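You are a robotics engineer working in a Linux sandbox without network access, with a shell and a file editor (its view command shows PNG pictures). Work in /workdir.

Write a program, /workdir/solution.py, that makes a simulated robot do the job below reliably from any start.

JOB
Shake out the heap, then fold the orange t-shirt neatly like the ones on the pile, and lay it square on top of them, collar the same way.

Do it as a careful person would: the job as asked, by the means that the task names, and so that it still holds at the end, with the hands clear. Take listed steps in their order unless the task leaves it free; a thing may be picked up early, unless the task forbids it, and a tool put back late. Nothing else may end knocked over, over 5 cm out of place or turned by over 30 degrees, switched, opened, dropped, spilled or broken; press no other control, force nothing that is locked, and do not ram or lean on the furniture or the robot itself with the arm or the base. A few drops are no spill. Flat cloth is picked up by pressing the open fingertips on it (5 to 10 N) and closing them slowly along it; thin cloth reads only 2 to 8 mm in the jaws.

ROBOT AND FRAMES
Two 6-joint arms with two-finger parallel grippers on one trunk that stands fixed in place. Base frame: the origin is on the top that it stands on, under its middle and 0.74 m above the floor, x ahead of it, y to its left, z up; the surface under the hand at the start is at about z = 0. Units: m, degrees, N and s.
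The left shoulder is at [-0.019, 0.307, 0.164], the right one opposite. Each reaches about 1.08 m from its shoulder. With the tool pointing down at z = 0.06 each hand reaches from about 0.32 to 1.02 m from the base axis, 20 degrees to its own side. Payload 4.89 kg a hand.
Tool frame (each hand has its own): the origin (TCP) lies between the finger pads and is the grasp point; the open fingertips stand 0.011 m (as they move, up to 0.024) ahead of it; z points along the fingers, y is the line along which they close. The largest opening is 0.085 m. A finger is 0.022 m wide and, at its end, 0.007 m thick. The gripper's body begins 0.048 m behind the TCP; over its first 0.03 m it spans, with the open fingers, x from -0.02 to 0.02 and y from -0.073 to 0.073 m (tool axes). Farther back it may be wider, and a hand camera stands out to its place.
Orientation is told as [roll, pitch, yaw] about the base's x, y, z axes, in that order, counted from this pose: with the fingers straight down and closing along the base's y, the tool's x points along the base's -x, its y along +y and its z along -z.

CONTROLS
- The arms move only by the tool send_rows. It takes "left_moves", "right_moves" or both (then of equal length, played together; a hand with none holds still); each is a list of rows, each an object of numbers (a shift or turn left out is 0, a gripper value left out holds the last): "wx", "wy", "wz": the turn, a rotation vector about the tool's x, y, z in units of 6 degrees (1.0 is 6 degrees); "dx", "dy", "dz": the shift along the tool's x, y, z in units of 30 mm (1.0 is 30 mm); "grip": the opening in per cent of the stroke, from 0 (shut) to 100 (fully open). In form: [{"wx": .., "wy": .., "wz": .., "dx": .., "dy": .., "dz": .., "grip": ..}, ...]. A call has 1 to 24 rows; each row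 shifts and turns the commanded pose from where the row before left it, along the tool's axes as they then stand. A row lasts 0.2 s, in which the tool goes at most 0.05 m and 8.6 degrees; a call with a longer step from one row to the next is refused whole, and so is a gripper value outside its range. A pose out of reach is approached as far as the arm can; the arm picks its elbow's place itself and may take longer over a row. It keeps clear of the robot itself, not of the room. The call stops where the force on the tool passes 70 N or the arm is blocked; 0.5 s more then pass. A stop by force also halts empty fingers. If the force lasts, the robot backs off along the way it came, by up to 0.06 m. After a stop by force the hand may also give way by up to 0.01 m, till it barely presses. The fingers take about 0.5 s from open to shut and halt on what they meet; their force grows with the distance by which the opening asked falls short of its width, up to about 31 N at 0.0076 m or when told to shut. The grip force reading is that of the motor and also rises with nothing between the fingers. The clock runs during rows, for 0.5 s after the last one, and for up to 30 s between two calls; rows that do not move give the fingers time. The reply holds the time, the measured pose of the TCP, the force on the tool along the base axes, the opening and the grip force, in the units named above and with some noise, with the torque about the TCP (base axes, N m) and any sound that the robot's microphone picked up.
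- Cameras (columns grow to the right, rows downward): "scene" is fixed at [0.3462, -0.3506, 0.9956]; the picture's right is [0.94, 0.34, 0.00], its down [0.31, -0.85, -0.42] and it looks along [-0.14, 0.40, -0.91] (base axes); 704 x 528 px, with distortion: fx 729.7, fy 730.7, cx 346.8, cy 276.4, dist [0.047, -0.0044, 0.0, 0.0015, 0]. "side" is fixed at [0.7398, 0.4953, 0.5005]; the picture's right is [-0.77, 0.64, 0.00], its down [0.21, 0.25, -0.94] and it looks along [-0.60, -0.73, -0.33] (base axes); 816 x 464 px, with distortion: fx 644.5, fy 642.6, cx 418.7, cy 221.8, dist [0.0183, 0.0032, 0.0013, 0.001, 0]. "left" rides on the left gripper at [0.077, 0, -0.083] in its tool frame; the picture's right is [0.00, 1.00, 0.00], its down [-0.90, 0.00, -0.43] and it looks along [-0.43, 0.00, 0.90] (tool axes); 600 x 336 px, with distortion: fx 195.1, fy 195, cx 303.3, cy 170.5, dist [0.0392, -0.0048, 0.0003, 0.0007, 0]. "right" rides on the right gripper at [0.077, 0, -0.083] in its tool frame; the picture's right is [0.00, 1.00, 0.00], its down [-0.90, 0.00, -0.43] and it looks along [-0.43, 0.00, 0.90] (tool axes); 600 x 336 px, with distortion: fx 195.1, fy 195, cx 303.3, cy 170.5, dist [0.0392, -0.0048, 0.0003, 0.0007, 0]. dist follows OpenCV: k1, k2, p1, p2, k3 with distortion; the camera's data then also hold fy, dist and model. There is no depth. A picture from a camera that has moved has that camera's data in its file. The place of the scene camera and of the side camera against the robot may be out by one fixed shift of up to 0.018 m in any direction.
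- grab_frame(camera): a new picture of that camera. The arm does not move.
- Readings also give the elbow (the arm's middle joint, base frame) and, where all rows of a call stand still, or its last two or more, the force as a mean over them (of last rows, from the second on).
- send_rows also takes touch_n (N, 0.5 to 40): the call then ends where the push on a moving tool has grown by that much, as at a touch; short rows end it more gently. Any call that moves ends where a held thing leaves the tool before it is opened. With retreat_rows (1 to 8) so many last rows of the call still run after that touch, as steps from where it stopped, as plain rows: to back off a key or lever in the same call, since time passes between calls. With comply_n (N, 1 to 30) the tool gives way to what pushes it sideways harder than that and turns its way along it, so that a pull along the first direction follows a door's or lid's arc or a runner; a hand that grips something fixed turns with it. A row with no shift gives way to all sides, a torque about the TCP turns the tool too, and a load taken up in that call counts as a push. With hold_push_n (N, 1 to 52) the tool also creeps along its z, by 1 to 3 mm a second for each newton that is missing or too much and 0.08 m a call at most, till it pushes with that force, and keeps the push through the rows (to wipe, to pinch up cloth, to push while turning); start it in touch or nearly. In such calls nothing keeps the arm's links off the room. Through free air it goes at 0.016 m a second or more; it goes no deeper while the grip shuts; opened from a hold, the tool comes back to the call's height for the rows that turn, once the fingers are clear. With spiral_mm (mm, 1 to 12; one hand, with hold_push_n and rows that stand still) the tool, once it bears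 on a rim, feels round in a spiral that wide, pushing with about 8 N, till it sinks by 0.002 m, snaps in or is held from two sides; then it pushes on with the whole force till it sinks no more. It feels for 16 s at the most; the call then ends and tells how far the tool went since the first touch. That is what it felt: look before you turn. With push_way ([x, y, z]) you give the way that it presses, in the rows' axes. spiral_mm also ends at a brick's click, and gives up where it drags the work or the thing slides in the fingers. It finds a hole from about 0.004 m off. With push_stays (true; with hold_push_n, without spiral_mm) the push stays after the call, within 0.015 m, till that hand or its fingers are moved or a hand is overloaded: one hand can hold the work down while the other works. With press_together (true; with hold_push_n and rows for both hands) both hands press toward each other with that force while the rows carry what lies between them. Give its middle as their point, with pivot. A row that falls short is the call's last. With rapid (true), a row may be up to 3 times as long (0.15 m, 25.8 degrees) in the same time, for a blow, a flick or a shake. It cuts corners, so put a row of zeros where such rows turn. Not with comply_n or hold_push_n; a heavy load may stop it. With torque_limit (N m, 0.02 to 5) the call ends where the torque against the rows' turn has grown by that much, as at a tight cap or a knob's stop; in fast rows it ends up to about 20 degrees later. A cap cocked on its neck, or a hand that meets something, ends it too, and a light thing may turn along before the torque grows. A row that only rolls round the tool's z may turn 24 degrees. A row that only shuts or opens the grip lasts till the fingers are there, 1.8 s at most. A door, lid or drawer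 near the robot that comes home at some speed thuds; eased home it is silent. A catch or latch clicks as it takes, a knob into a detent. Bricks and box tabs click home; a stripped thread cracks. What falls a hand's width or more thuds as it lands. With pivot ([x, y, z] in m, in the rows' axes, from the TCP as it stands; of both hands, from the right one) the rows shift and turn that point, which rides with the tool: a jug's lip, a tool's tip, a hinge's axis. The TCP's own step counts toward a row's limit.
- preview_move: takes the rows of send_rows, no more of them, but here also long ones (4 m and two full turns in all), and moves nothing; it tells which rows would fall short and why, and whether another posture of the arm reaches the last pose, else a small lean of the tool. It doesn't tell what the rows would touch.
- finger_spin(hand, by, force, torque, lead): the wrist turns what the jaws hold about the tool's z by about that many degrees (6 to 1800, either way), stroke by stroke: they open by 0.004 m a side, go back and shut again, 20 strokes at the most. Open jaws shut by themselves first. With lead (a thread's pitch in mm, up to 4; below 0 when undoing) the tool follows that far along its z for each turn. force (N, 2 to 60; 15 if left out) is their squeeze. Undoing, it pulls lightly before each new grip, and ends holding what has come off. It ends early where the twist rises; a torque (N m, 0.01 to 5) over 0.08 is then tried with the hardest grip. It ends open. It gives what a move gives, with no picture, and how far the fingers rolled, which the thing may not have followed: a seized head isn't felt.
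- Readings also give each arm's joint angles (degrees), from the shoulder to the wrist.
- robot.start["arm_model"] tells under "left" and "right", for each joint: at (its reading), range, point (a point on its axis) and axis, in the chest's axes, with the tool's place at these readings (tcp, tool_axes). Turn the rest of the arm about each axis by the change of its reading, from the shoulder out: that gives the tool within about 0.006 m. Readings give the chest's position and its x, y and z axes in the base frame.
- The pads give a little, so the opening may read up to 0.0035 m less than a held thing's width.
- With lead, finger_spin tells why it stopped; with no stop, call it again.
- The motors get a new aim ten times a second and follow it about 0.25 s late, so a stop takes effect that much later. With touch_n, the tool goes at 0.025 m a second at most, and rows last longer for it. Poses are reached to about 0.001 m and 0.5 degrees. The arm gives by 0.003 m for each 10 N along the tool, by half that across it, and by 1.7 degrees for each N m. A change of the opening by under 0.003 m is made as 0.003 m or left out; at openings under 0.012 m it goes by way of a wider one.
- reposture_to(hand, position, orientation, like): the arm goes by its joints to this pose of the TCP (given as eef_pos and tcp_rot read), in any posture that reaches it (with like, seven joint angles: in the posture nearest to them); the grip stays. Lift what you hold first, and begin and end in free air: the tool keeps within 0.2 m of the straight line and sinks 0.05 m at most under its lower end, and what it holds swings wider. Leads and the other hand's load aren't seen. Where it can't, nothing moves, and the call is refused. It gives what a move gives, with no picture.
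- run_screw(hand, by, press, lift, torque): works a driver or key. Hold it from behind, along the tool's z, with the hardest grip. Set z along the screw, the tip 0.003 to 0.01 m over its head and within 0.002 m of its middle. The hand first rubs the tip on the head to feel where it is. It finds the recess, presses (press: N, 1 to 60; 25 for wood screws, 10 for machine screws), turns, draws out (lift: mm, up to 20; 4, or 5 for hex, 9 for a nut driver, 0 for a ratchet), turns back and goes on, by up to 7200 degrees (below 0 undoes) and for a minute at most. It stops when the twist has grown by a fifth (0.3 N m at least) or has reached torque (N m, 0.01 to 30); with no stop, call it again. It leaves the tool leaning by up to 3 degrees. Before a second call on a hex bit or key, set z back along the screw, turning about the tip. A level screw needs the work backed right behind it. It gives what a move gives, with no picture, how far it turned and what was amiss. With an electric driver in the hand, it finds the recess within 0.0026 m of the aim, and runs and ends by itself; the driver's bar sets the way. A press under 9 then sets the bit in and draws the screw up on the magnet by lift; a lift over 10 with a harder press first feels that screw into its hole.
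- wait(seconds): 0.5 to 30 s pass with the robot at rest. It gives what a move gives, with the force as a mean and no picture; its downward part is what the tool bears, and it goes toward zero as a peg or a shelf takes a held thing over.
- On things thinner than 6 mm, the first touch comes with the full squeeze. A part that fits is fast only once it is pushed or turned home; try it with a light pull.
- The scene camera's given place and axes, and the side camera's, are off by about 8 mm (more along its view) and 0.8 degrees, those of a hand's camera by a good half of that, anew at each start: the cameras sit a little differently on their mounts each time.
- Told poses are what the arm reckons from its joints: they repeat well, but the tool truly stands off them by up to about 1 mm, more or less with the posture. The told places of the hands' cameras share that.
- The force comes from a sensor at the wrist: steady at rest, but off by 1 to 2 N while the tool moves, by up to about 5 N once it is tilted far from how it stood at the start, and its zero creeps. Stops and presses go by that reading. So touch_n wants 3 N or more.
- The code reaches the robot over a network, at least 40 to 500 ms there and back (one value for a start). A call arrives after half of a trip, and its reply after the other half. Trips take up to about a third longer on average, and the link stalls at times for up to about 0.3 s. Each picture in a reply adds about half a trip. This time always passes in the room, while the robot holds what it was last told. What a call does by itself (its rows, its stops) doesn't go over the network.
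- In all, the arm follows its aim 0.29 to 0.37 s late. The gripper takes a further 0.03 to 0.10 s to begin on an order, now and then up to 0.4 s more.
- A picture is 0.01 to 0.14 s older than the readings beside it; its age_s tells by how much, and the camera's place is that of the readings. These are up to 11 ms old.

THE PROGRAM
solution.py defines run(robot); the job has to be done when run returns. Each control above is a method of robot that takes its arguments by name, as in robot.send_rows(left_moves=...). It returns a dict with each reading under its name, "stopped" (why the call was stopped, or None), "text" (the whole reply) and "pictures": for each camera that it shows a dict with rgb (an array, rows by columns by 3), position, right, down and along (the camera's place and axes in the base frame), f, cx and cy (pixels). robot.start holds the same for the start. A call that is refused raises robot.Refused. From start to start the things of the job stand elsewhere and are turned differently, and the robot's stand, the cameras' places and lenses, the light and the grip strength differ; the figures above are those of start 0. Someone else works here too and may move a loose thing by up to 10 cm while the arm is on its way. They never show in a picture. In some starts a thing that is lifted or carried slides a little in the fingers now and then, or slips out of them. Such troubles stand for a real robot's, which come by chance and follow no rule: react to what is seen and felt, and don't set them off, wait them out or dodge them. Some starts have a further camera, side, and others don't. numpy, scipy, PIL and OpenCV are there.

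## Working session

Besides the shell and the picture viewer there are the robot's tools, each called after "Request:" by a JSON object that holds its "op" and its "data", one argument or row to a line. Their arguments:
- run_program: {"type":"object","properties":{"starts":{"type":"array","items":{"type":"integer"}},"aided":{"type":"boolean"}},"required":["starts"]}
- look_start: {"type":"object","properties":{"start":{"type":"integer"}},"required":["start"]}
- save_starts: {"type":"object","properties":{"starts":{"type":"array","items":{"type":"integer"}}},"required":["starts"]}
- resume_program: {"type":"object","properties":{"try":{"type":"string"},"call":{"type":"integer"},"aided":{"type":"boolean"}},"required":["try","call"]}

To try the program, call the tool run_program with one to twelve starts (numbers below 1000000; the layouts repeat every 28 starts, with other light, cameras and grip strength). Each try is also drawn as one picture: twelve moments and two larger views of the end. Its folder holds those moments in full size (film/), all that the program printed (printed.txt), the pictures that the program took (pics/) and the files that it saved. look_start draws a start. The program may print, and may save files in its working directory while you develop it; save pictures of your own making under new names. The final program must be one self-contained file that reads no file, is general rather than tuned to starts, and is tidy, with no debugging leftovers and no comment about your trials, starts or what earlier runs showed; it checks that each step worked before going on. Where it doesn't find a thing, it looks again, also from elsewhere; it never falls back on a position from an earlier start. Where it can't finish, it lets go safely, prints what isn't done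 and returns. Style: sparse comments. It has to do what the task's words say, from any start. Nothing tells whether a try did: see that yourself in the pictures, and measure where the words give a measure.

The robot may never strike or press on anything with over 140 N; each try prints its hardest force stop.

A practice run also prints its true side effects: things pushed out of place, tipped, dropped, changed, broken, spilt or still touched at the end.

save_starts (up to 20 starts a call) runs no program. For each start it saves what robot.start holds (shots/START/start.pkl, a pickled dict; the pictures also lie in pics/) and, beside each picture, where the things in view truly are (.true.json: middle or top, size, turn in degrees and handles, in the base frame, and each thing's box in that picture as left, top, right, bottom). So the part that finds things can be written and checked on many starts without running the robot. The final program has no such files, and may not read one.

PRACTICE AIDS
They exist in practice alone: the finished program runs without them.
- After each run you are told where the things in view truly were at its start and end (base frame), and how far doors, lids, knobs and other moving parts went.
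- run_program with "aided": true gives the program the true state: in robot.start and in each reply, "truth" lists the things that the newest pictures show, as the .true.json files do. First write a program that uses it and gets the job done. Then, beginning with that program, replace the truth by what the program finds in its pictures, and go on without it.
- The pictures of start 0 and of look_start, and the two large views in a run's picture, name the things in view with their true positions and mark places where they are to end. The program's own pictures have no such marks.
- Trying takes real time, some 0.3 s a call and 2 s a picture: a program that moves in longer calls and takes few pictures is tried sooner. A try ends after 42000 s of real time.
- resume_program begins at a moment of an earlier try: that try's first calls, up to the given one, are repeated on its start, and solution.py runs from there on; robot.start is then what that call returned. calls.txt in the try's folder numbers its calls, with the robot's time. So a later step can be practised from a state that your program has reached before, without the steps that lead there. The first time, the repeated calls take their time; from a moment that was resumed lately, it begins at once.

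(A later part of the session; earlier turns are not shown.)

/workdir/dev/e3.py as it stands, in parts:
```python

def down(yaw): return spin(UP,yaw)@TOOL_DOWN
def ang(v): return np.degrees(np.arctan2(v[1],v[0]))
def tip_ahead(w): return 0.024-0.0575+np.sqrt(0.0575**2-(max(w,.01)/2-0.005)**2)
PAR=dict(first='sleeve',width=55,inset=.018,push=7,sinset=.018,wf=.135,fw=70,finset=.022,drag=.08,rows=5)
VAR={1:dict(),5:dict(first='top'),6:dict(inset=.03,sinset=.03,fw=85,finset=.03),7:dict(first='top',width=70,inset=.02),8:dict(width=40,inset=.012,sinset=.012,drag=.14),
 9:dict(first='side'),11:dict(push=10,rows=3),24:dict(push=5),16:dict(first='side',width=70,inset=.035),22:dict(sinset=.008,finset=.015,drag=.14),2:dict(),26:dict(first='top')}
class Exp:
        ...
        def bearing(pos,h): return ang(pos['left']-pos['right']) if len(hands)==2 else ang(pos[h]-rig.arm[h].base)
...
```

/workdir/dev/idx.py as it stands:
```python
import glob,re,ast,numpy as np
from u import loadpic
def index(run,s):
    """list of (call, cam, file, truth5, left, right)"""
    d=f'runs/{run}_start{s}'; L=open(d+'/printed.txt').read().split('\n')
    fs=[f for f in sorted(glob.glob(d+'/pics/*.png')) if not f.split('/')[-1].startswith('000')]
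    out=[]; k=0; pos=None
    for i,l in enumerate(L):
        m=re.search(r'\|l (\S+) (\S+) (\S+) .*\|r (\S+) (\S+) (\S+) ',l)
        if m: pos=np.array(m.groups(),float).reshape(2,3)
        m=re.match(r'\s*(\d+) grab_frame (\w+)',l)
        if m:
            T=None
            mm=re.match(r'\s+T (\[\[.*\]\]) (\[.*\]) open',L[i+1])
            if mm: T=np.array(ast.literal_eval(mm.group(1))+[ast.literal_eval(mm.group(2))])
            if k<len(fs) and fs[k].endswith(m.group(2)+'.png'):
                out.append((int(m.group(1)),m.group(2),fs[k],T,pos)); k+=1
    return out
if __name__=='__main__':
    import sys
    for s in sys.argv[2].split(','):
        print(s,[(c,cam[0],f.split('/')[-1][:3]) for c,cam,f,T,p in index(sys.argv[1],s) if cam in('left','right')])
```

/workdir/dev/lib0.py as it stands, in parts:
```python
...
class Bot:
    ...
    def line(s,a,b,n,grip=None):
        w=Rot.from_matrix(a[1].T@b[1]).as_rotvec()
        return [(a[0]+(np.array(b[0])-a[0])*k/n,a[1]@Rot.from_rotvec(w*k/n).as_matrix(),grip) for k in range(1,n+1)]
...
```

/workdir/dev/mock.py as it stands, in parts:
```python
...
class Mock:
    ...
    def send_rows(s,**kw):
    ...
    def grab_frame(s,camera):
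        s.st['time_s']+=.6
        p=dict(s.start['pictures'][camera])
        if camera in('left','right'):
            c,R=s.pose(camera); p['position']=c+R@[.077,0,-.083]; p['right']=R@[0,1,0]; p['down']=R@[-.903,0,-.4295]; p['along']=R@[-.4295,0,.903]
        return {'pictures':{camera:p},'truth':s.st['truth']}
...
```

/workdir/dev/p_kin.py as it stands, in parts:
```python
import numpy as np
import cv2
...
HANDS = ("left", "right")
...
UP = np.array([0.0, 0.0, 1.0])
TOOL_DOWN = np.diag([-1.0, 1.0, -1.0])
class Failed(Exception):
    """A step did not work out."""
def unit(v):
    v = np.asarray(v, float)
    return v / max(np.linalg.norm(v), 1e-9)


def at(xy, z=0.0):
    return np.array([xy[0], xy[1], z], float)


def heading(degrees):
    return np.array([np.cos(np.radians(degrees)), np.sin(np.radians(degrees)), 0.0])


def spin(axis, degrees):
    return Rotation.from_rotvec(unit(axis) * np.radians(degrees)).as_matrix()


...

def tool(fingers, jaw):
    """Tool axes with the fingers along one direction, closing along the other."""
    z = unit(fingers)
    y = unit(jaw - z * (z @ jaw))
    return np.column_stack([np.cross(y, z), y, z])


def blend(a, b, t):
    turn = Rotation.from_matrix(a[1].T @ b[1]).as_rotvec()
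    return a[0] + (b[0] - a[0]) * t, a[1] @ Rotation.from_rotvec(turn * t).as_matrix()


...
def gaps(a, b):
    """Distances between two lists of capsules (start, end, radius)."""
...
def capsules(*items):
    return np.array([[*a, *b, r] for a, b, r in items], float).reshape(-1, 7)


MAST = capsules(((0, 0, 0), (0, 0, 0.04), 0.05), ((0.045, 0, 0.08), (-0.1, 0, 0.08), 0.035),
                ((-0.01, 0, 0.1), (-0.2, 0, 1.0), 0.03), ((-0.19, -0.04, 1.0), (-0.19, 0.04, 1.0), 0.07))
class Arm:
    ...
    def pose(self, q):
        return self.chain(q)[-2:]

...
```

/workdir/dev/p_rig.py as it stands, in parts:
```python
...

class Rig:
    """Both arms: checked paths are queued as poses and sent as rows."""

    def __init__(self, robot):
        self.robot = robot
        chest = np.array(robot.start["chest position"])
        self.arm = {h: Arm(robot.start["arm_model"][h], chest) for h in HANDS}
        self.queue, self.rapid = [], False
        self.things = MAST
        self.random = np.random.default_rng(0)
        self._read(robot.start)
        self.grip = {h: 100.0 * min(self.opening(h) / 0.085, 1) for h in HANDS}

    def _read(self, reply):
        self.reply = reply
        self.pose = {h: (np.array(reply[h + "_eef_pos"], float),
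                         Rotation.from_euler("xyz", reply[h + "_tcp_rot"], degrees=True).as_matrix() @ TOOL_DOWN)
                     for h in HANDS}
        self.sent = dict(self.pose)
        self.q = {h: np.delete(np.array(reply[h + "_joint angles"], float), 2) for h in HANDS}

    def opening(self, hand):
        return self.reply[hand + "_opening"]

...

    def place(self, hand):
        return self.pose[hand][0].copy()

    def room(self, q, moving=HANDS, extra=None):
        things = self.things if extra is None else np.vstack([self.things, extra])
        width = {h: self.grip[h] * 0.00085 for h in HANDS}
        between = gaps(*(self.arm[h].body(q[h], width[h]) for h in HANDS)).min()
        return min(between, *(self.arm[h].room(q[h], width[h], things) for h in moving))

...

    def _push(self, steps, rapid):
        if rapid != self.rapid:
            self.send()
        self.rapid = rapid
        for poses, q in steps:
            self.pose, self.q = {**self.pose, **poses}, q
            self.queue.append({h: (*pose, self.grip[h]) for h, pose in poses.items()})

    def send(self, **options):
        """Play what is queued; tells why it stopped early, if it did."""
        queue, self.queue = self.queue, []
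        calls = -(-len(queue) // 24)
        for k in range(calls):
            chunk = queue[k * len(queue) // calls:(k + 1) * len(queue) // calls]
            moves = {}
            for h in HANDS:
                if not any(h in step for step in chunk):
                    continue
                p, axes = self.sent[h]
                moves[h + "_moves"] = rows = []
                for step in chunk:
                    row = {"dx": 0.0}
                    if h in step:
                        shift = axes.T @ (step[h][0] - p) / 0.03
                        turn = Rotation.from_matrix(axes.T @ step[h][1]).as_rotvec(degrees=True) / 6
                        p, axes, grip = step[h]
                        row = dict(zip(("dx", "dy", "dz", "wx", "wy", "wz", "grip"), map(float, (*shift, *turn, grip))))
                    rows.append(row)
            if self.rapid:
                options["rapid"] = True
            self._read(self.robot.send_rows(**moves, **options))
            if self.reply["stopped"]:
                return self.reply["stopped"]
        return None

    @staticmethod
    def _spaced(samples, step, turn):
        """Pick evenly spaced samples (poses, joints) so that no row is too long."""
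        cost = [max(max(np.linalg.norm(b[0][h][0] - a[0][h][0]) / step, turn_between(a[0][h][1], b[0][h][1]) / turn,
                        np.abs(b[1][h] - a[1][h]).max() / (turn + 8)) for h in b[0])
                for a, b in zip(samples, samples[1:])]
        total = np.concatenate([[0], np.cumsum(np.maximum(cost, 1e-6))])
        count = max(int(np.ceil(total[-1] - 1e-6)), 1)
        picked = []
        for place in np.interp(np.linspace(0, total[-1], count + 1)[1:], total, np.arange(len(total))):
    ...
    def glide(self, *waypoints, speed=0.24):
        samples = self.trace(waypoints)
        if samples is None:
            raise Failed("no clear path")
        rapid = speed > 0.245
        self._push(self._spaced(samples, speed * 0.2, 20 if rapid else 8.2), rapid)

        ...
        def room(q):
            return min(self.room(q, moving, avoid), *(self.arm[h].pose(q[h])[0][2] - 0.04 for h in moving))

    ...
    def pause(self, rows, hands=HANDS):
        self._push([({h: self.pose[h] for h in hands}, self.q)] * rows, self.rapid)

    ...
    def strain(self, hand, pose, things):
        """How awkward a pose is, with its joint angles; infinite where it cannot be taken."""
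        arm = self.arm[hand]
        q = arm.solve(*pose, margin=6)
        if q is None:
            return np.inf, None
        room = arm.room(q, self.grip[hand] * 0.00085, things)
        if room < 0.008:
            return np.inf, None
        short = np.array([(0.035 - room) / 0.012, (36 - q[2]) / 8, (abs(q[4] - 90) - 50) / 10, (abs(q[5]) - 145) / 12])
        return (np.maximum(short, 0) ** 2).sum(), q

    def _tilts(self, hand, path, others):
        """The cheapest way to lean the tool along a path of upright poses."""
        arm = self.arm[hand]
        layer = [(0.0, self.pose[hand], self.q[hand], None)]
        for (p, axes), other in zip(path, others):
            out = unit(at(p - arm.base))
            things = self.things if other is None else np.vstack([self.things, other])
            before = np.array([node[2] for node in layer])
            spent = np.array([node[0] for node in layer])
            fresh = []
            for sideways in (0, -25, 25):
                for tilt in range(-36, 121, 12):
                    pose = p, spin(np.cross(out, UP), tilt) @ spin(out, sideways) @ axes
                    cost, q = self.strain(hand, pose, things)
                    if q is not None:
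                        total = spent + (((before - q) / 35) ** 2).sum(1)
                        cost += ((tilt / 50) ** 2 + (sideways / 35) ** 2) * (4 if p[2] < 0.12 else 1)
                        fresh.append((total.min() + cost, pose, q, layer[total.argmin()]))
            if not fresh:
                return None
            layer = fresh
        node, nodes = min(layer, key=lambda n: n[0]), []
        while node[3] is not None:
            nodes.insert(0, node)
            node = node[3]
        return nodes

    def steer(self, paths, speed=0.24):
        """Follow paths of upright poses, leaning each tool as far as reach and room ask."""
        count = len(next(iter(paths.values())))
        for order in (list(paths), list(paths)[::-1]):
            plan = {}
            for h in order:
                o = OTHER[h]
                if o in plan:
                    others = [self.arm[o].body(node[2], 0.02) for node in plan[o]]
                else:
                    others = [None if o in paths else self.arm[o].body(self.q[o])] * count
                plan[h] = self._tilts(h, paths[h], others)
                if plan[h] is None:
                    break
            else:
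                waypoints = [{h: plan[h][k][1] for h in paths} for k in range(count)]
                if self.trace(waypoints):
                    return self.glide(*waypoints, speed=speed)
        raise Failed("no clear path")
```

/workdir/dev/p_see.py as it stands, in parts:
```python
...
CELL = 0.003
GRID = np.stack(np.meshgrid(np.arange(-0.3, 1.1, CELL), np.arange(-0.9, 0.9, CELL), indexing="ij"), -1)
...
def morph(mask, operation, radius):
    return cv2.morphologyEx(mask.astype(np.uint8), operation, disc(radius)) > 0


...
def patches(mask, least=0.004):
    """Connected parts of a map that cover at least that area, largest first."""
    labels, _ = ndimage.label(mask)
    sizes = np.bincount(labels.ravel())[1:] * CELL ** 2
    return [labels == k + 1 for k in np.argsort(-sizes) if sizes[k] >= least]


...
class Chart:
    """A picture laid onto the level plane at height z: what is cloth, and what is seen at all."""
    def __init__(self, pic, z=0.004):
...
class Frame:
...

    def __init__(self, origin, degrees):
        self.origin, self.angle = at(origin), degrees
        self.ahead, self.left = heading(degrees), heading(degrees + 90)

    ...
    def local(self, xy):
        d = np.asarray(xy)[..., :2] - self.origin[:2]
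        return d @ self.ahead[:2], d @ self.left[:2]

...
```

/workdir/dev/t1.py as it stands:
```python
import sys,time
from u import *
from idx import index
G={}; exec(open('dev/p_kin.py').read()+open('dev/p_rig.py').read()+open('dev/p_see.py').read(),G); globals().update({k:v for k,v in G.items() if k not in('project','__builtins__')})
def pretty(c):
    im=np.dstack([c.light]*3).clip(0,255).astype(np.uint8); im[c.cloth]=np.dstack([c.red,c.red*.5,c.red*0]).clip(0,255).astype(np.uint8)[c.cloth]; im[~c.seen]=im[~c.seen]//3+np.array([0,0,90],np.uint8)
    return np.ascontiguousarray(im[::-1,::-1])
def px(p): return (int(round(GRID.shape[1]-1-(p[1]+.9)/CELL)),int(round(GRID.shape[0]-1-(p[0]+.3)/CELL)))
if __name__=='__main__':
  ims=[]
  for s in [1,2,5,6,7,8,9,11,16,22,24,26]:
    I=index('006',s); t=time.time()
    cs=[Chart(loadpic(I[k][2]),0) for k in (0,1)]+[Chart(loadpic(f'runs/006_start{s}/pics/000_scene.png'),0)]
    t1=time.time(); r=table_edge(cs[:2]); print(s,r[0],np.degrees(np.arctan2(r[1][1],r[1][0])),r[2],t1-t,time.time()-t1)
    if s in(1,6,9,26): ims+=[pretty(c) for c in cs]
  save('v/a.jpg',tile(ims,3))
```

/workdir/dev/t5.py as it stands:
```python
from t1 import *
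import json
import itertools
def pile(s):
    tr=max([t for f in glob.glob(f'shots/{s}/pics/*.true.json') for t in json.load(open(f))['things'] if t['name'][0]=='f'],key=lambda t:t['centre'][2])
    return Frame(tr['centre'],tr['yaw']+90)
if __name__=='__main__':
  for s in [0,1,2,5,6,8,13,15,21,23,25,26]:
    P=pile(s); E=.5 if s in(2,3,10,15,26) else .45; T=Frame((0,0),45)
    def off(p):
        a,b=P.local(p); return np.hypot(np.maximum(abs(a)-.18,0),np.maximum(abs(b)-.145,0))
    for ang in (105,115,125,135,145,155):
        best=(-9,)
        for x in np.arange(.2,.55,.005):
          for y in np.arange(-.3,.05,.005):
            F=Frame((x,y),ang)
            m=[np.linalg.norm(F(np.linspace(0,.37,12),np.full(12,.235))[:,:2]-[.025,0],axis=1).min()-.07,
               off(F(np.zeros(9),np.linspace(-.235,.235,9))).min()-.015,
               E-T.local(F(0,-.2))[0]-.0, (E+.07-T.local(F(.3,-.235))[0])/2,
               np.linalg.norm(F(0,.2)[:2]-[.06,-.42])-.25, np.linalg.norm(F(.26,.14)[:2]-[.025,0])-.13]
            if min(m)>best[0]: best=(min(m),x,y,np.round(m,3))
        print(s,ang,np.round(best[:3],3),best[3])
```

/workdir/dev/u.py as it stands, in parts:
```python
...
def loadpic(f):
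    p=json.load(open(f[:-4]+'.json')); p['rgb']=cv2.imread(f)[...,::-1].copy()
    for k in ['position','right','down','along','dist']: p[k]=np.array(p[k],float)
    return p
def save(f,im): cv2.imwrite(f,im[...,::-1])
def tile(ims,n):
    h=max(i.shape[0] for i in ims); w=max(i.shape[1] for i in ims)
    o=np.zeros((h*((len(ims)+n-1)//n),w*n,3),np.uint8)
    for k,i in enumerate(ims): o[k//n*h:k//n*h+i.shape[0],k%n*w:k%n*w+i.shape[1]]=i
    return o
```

```bash
cd /workdir; python3 - <<'EOF'
s=open('dev/t5.py').read()
s=s.replace("np.linalg.norm(F(np.linspace(0,.37,12),np.full(12,.235))[:,:2]-[.025,0],axis=1).min()-.07","np.hypot(max(F.local([.025,0])[0]-.37,0),max(abs(F.local([.025,0])[1])-.235,0))-.06").replace("(105,115,125,135,145,155)","(95,105,115,125,135,145)").replace("[0,1,2,5,6,8,13,15,21,23,25,26]","[0,2,6,13,15,23,25]").replace("np.arange(-.3,.05,.005)","np.arange(-.3,.1,.005)")
open('dev/t5.py','w').write(s)
EOF
python3 dev/t5.py
```

```text
0 95 [ 0.007  0.345 -0.16 ] [0.01  0.012 0.166 0.008 0.007 0.05 ]
0 105 [ 0.002  0.375 -0.145] [0.006 0.044 0.114 0.002 0.004 0.033]
0 115 [ 0.005  0.455 -0.195] [0.012 0.005 0.078 0.006 0.006 0.064]
0 125 [ 0.011  0.495 -0.195] [0.011 0.013 0.041 0.012 0.043 0.085]
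0 135 [ 0.026  0.475 -0.195] [0.026 0.026 0.052 0.044 0.036 0.07 ]
0 145 [ 0.02   0.445 -0.185] [0.02  0.022 0.069 0.078 0.029 0.067]
2 95 [-0.005  0.32  -0.03 ] [-0.004 -0.005  0.142 -0.004  0.127  0.124]
2 105 [ 0.006  0.355 -0.065] [0.007 0.01  0.122 0.006 0.07  0.067]
2 115 [ 0.008  0.395 -0.07 ] [0.011 0.009 0.082 0.008 0.057 0.041]
2 125 [ 0.009  0.435 -0.055] [0.009 0.024 0.034 0.009 0.077 0.036]
2 135 [-0.008  0.35   0.085] [-0.005  0.203 -0.008  0.014  0.143  0.045]
2 145 [ 0.001  0.45  -0.145] [0.001 0.002 0.087 0.087 0.047 0.042]
6 95 [-0.002  0.33  -0.12 ] [-0.002 -0.     0.148 -0.001  0.041  0.061]
6 105 [ 0.     0.37  -0.135] [0.003 0.002 0.111 0.    0.011 0.033]
6 115 [ 0.002  0.425 -0.155] [0.002 0.003 0.071 0.003 0.008 0.035]
6 125 [-0.002  0.485 -0.15 ] [-0.002  0.004  0.016 -0.     0.054  0.067]
6 135 [-0.013  0.435 -0.18 ] [-0.013 -0.013  0.07   0.052  0.004  0.029]
6 145 [-0.011  0.425 -0.16 ] [-0.011 -0.011  0.066  0.077  0.018  0.035]
13 95 [-0.011  0.32  -0.085] [-0.009 -0.011  0.131 -0.01   0.073  0.079]
13 105 [-0.004  0.36  -0.115] [-0.001 -0.004  0.104 -0.003  0.025  0.036]
13 115 [-0.001  0.41  -0.13 ] [-0.001  0.001  0.064 -0.001  0.016  0.025]
13 125 [-0.004  0.465 -0.12 ] [-0.003  0.     0.009 -0.004  0.054  0.047]
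13 135 [-0.012  0.43  -0.19 ] [-0.009 -0.012  0.08   0.058 -0.005  0.031]
13 145 [ 0.007  0.44  -0.17 ] [0.007 0.007 0.062 0.075 0.029 0.052]
15 95 [ 0.001  0.33  -0.055] [0.004 0.004 0.152 0.001 0.105 0.109]
15 105 [ 0.006  0.36  -0.075] [0.009 0.006 0.125 0.007 0.062 0.063]
15 115 [ 0.01  0.4  -0.08] [0.011 0.018 0.086 0.01  0.051 0.039]
15 125 [ 0.011  0.455 -0.08 ] [0.011 0.026 0.038 0.011 0.073 0.044]
15 135 [-0.006  0.5   -0.07 ] [-0.006 -0.006 -0.004  0.015  0.114  0.063]
15 145 [-0.015  0.405 -0.205] [-0.001 -0.015  0.162  0.125 -0.014  0.061]
23 95 [-0.003  0.33  -0.115] [-0.001 -0.003  0.145 -0.002  0.046  0.064]
23 105 [-0.002  0.365 -0.125] [ 0.001  0.002  0.107 -0.002  0.018  0.034]
23 115 [ 0.001  0.42  -0.145] [0.002 0.005 0.068 0.001 0.011 0.031]
23 125 [-0.002  0.485 -0.145] [-0.    -0.001  0.013 -0.002  0.056  0.067]
23 135 [-0.005  0.455 -0.175] [-0.002 -0.005  0.052  0.044  0.024  0.043]
23 145 [-0.002  0.435 -0.16 ] [-0.002 -0.002  0.059  0.073  0.027  0.041]
25 95 [ 0.006  0.345 -0.155] [0.01  0.008 0.162 0.006 0.012 0.053]
25 105 [ 0.002  0.375 -0.145] [0.006 0.039 0.114 0.002 0.004 0.033]
25 115 [ 0.005  0.435 -0.17 ] [0.005 0.015 0.075 0.005 0.005 0.043]
25 125 [ 0.001  0.49  -0.16 ] [0.001 0.005 0.02  0.002 0.053 0.073]
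25 135 [ 0.009  0.47  -0.18 ] [0.012 0.009 0.045 0.04  0.036 0.058]
25 145 [ 0.019  0.465 -0.155] [0.019 0.02  0.034 0.061 0.057 0.06 ]
```

```bash
cd /workdir
cp dev/p_rig.py dev/p_rig_old.py; python3 - <<'EOF'
s=open('dev/p_rig.py').read()
a=s.index("    def _push(self"); b=s.index("    @staticmethod\n    def _spaced")
s=s[:a]+'''    def _push(self, steps, rapid):
        for poses, q in steps:
            self.pose, self.q = {**self.pose, **poses}, q
            self.queue.append((rapid, {h: (*pose, self.grip[h]) for h, pose in poses.items()}))

    def _rows(self, hand, steps):
        p, axes = self.sent[hand]
        for step in steps:
            if hand not in step:
                yield {"dx": 0.0}
                continue
            shift = axes.T @ (step[hand][0] - p) / 0.03
            turn = Rotation.from_matrix(axes.T @ step[hand][1]).as_rotvec(degrees=True) / 6
            p, axes, grip = step[hand]
            yield dict(zip(("dx", "dy", "dz", "wx", "wy", "wz", "grip"), map(float, (*shift, *turn, grip))))

    def play(self, **options):
        """Send what is queued; tells why it stopped early, if it did."""
        queue, self.queue = self.queue, []
        calls = -(-len(queue) // 24)
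        for k in range(calls):
            chunk = queue[k * len(queue) // calls:(k + 1) * len(queue) // calls]
            steps = [step for _, step in chunk]
            moves = {h + "_moves": list(self._rows(h, steps)) for h in HANDS if any(h in step for step in steps)}
            if any(rapid for rapid, _ in chunk):
                moves["rapid"] = True
            self._read(self.robot.send_rows(**moves, **options))
            if self.reply["stopped"]:
                return self.reply["stopped"]
        return None

    def send(self):
        stopped = self.play()
        if stopped:
            raise Failed(stopped)

    def possible(self, action):
        """Plan an action without moving, to see whether the arms can do it."""
        saved = dict(self.pose), dict(self.q), dict(self.grip), dict(self.upright), list(self.queue)
        try:
            action()
            return True
        except Failed:
            return False
        finally:
            self.pose, self.q, self.grip, self.upright, self.queue = saved

'''+s[b:]
s=s.replace("self.queue, self.rapid = [], False\n        self.things = MAST","self.queue, self.upright = [], {}\n        self.things, self.floor = MAST, 0.0")
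s=s.replace("self.arm[h].room(q[h], width[h], things) for h in moving","self.arm[h].room(q[h], width[h], things, self.floor) for h in moving")
s=s.replace("room = arm.room(q, self.grip[hand] * 0.00085, things)","room = arm.room(q, self.grip[hand] * 0.00085, things, self.floor)")
s=s.replace("self.q)] * rows, self.rapid)","self.q)] * rows, False)")
s=s.replace('''    def place(self, hand):
        return self.pose[hand][0].copy()
''','''    def tip(self, hand):
        return self.pose[hand][0] + NIP * self.pose[hand][1][:, 2]

    def holds(self, hand):
        return self.grip[hand] == 0 and self.opening(hand) > 0.0008

    def body(self, hand, q=None):
        return self.arm[hand].body(self.q[hand] if q is None else q, self.grip[hand] * 0.00085)
''')
s=s.replace("between = gaps(*(self.arm[h].body(q[h], width[h]) for h in HANDS)).min()","between = gaps(*(self.body(h, q[h]) for h in HANDS)).min() - APART")
s=s.replace('''        self.send()
        return self.robot.grab_frame(camera=camera)["pictures"][camera]
''','''        self.send()
        return self.framed(self.robot.grab_frame(camera=camera)["pictures"], camera)

    def framed(self, pictures, camera):
        """A picture, with the parts of the robot that may stand in it."""
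        bodies = [self.body(h)[:7 if h == camera else None] for h in HANDS]
        return dict(pictures[camera], bodies=np.vstack(bodies))
''')
s=s.replace("pose = p, spin(np.cross(out, UP), tilt) @ spin(out, sideways) @ axes\n","leaning = spin(np.cross(out, UP), tilt) @ spin(out, sideways) @ axes\n                    pose = p - NIP * leaning[:, 2], leaning\n")
s=s.replace("others = [self.arm[o].body(node[2], 0.02) for node in plan[o]]","others = [swollen(self.body(o, node[2]), APART) for node in plan[o]]").replace("None if o in paths else self.arm[o].body(self.q[o])]","None if o in paths else swollen(self.body(o), APART)]")
s=s.replace('"""Follow paths of upright poses, leaning','"""Lead the fingertips along paths of upright poses, leaning')
s=s.replace("                    return self.glide(*waypoints, speed=speed)","                    self.upright = {**self.upright, **{h: paths[h][-1][1] for h in paths}}\n                    return self.glide(*waypoints, speed=speed)")
s=s.replace("class Rig:",'NIP = 0.02      # from the TCP to where pinched cloth leaves the fingers\nAPART = 0.018   # extra room between the two arms\n\n\nclass Rig:')
open('dev/p_rig.py','w').write(s)
s=open('dev/p_kin.py').read()
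s=s.replace("MAST = capsules(","def swollen(bodies, by):\n    return bodies + np.array([0, 0, 0, 0, 0, 0, by])\n\n\nMAST = capsules(")
s=s.replace("def spin(axis",'''def bearing(v):
    return np.degrees(np.arctan2(v[1], v[0]))


def wrapped(degrees, around=0.0):
    return (degrees - around + 180) % 360 - 180 + around


def spin(axis''')
a=s.index("def tool(fingers"); b=s.index("def blend")
s=s[:a]+'''def down(yaw):
    return spin(UP, yaw) @ TOOL_DOWN


'''+s[b:]
s=s.replace("import numpy as np","import itertools\n\nimport numpy as np")
open('dev/p_kin.py','w').write(s)
s=open('dev/p_see.py').read()
s=s.replace('''    def __init__(self, origin, degrees):
        self.origin, self.angle = at(origin), degrees
        self.ahead, self.left = heading(degrees), heading(degrees + 90)''','''    def __init__(self, origin, degrees, side=1):
        self.origin, self.angle = at(origin), degrees
        self.ahead, self.left = heading(degrees), side * heading(degrees + 90)''')
open('dev/p_see.py','w').write(s)
EOF
cat > dev/t6.py <<'EOF'
from t1 import *
ims=[]
def crop(im,c,r=.2):
    x,y=px(c); n=int(r/CELL); im=np.pad(im,((n,n),(n,n),(0,0))); return im[y:y+2*n,x:x+2*n]
for s in [1,2,5,6,7,8,9,11,16,22,24,26]:
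    I=index('006',s)
    cs=[Chart(loadpic(I[k][2]),.008) for k in (0,1)]
    bare=np.any([c.bare for c in cs],0); cloth=np.any([c.cloth for c in cs],0)&~bare
    heap=patches(cloth)[1]
    core=morph(heap,cv2.MORPH_OPEN,.055); far=ndimage.distance_transform_edt(~core)*CELL*heap
    tip=GRID[far>far.max()-.006].mean(0); near=GRID[heap&(np.linalg.norm(GRID-tip,axis=2)<.05)].mean(0); out=unit(tip-near)
    print(s,far.max(),tip,out,tip-I[0][3][2,:2])
    im=pretty(cs[0]); im[(cs[0].cloth&~heap)[::-1,::-1]]//=2; cv2.circle(im,px(tip),2,(0,0,255),-1); cv2.circle(im,px(I[0][3][2]),2,(0,255,0),-1); cv2.line(im,px(tip),px(tip+.05*out),(0,0,255)); ims.append(cv2.resize(crop(im,(.22,-.08)),None,fx=2.2,fy=2.2))
save('v/a.jpg',tile(ims,6))
EOF
python3 dev/t6.py
```

```text
1 0.0421070065428546 [0.17243478 0.01552174] [-0.18000069  0.98366648] [-0.01556522 -0.00647826]
2 0.045 [0.1715  0.08425] [-0.16822087  0.98574933] [-0.0165  -0.00875]
5 0.04539823785126467 [0.1685 0.0155] [-0.16115623  0.98692891] [-0.0195 -0.0065]
6 0.039 [0.178  0.0235] [-0.16945404  0.98553809] [-0.01    0.0015]
7 0.0391152144312159 [0.18825  0.015375] [0.08566767 0.99632377] [ 0.00025  -0.006625]
8 0.03 [0.17528571 0.01528571] [-0.12418793  0.99225872] [-0.01271429 -0.00671429]
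9 0.033 [0.17647826 0.01552174] [0.04027742 0.99918854] [-0.01152174 -0.00647826]
11 0.039 [0.1668 0.0213] [-0.02233013  0.99975065] [-0.0212 -0.0007]
16 0.042 [0.1695    0.0178125] [-0.20465317  0.97883455] [-0.0185    -0.0041875]
22 0.03 [0.1756 0.0092] [-0.10832139  0.99411593] [-0.0124 -0.0128]
24 0.042 [0.17861538 0.01776923] [-0.16380211  0.98649322] [-0.00938462 -0.00423077]
26 0.033 [0.174375  0.0871875] [-0.16945543  0.98553785] [-0.013625  -0.0058125]
```

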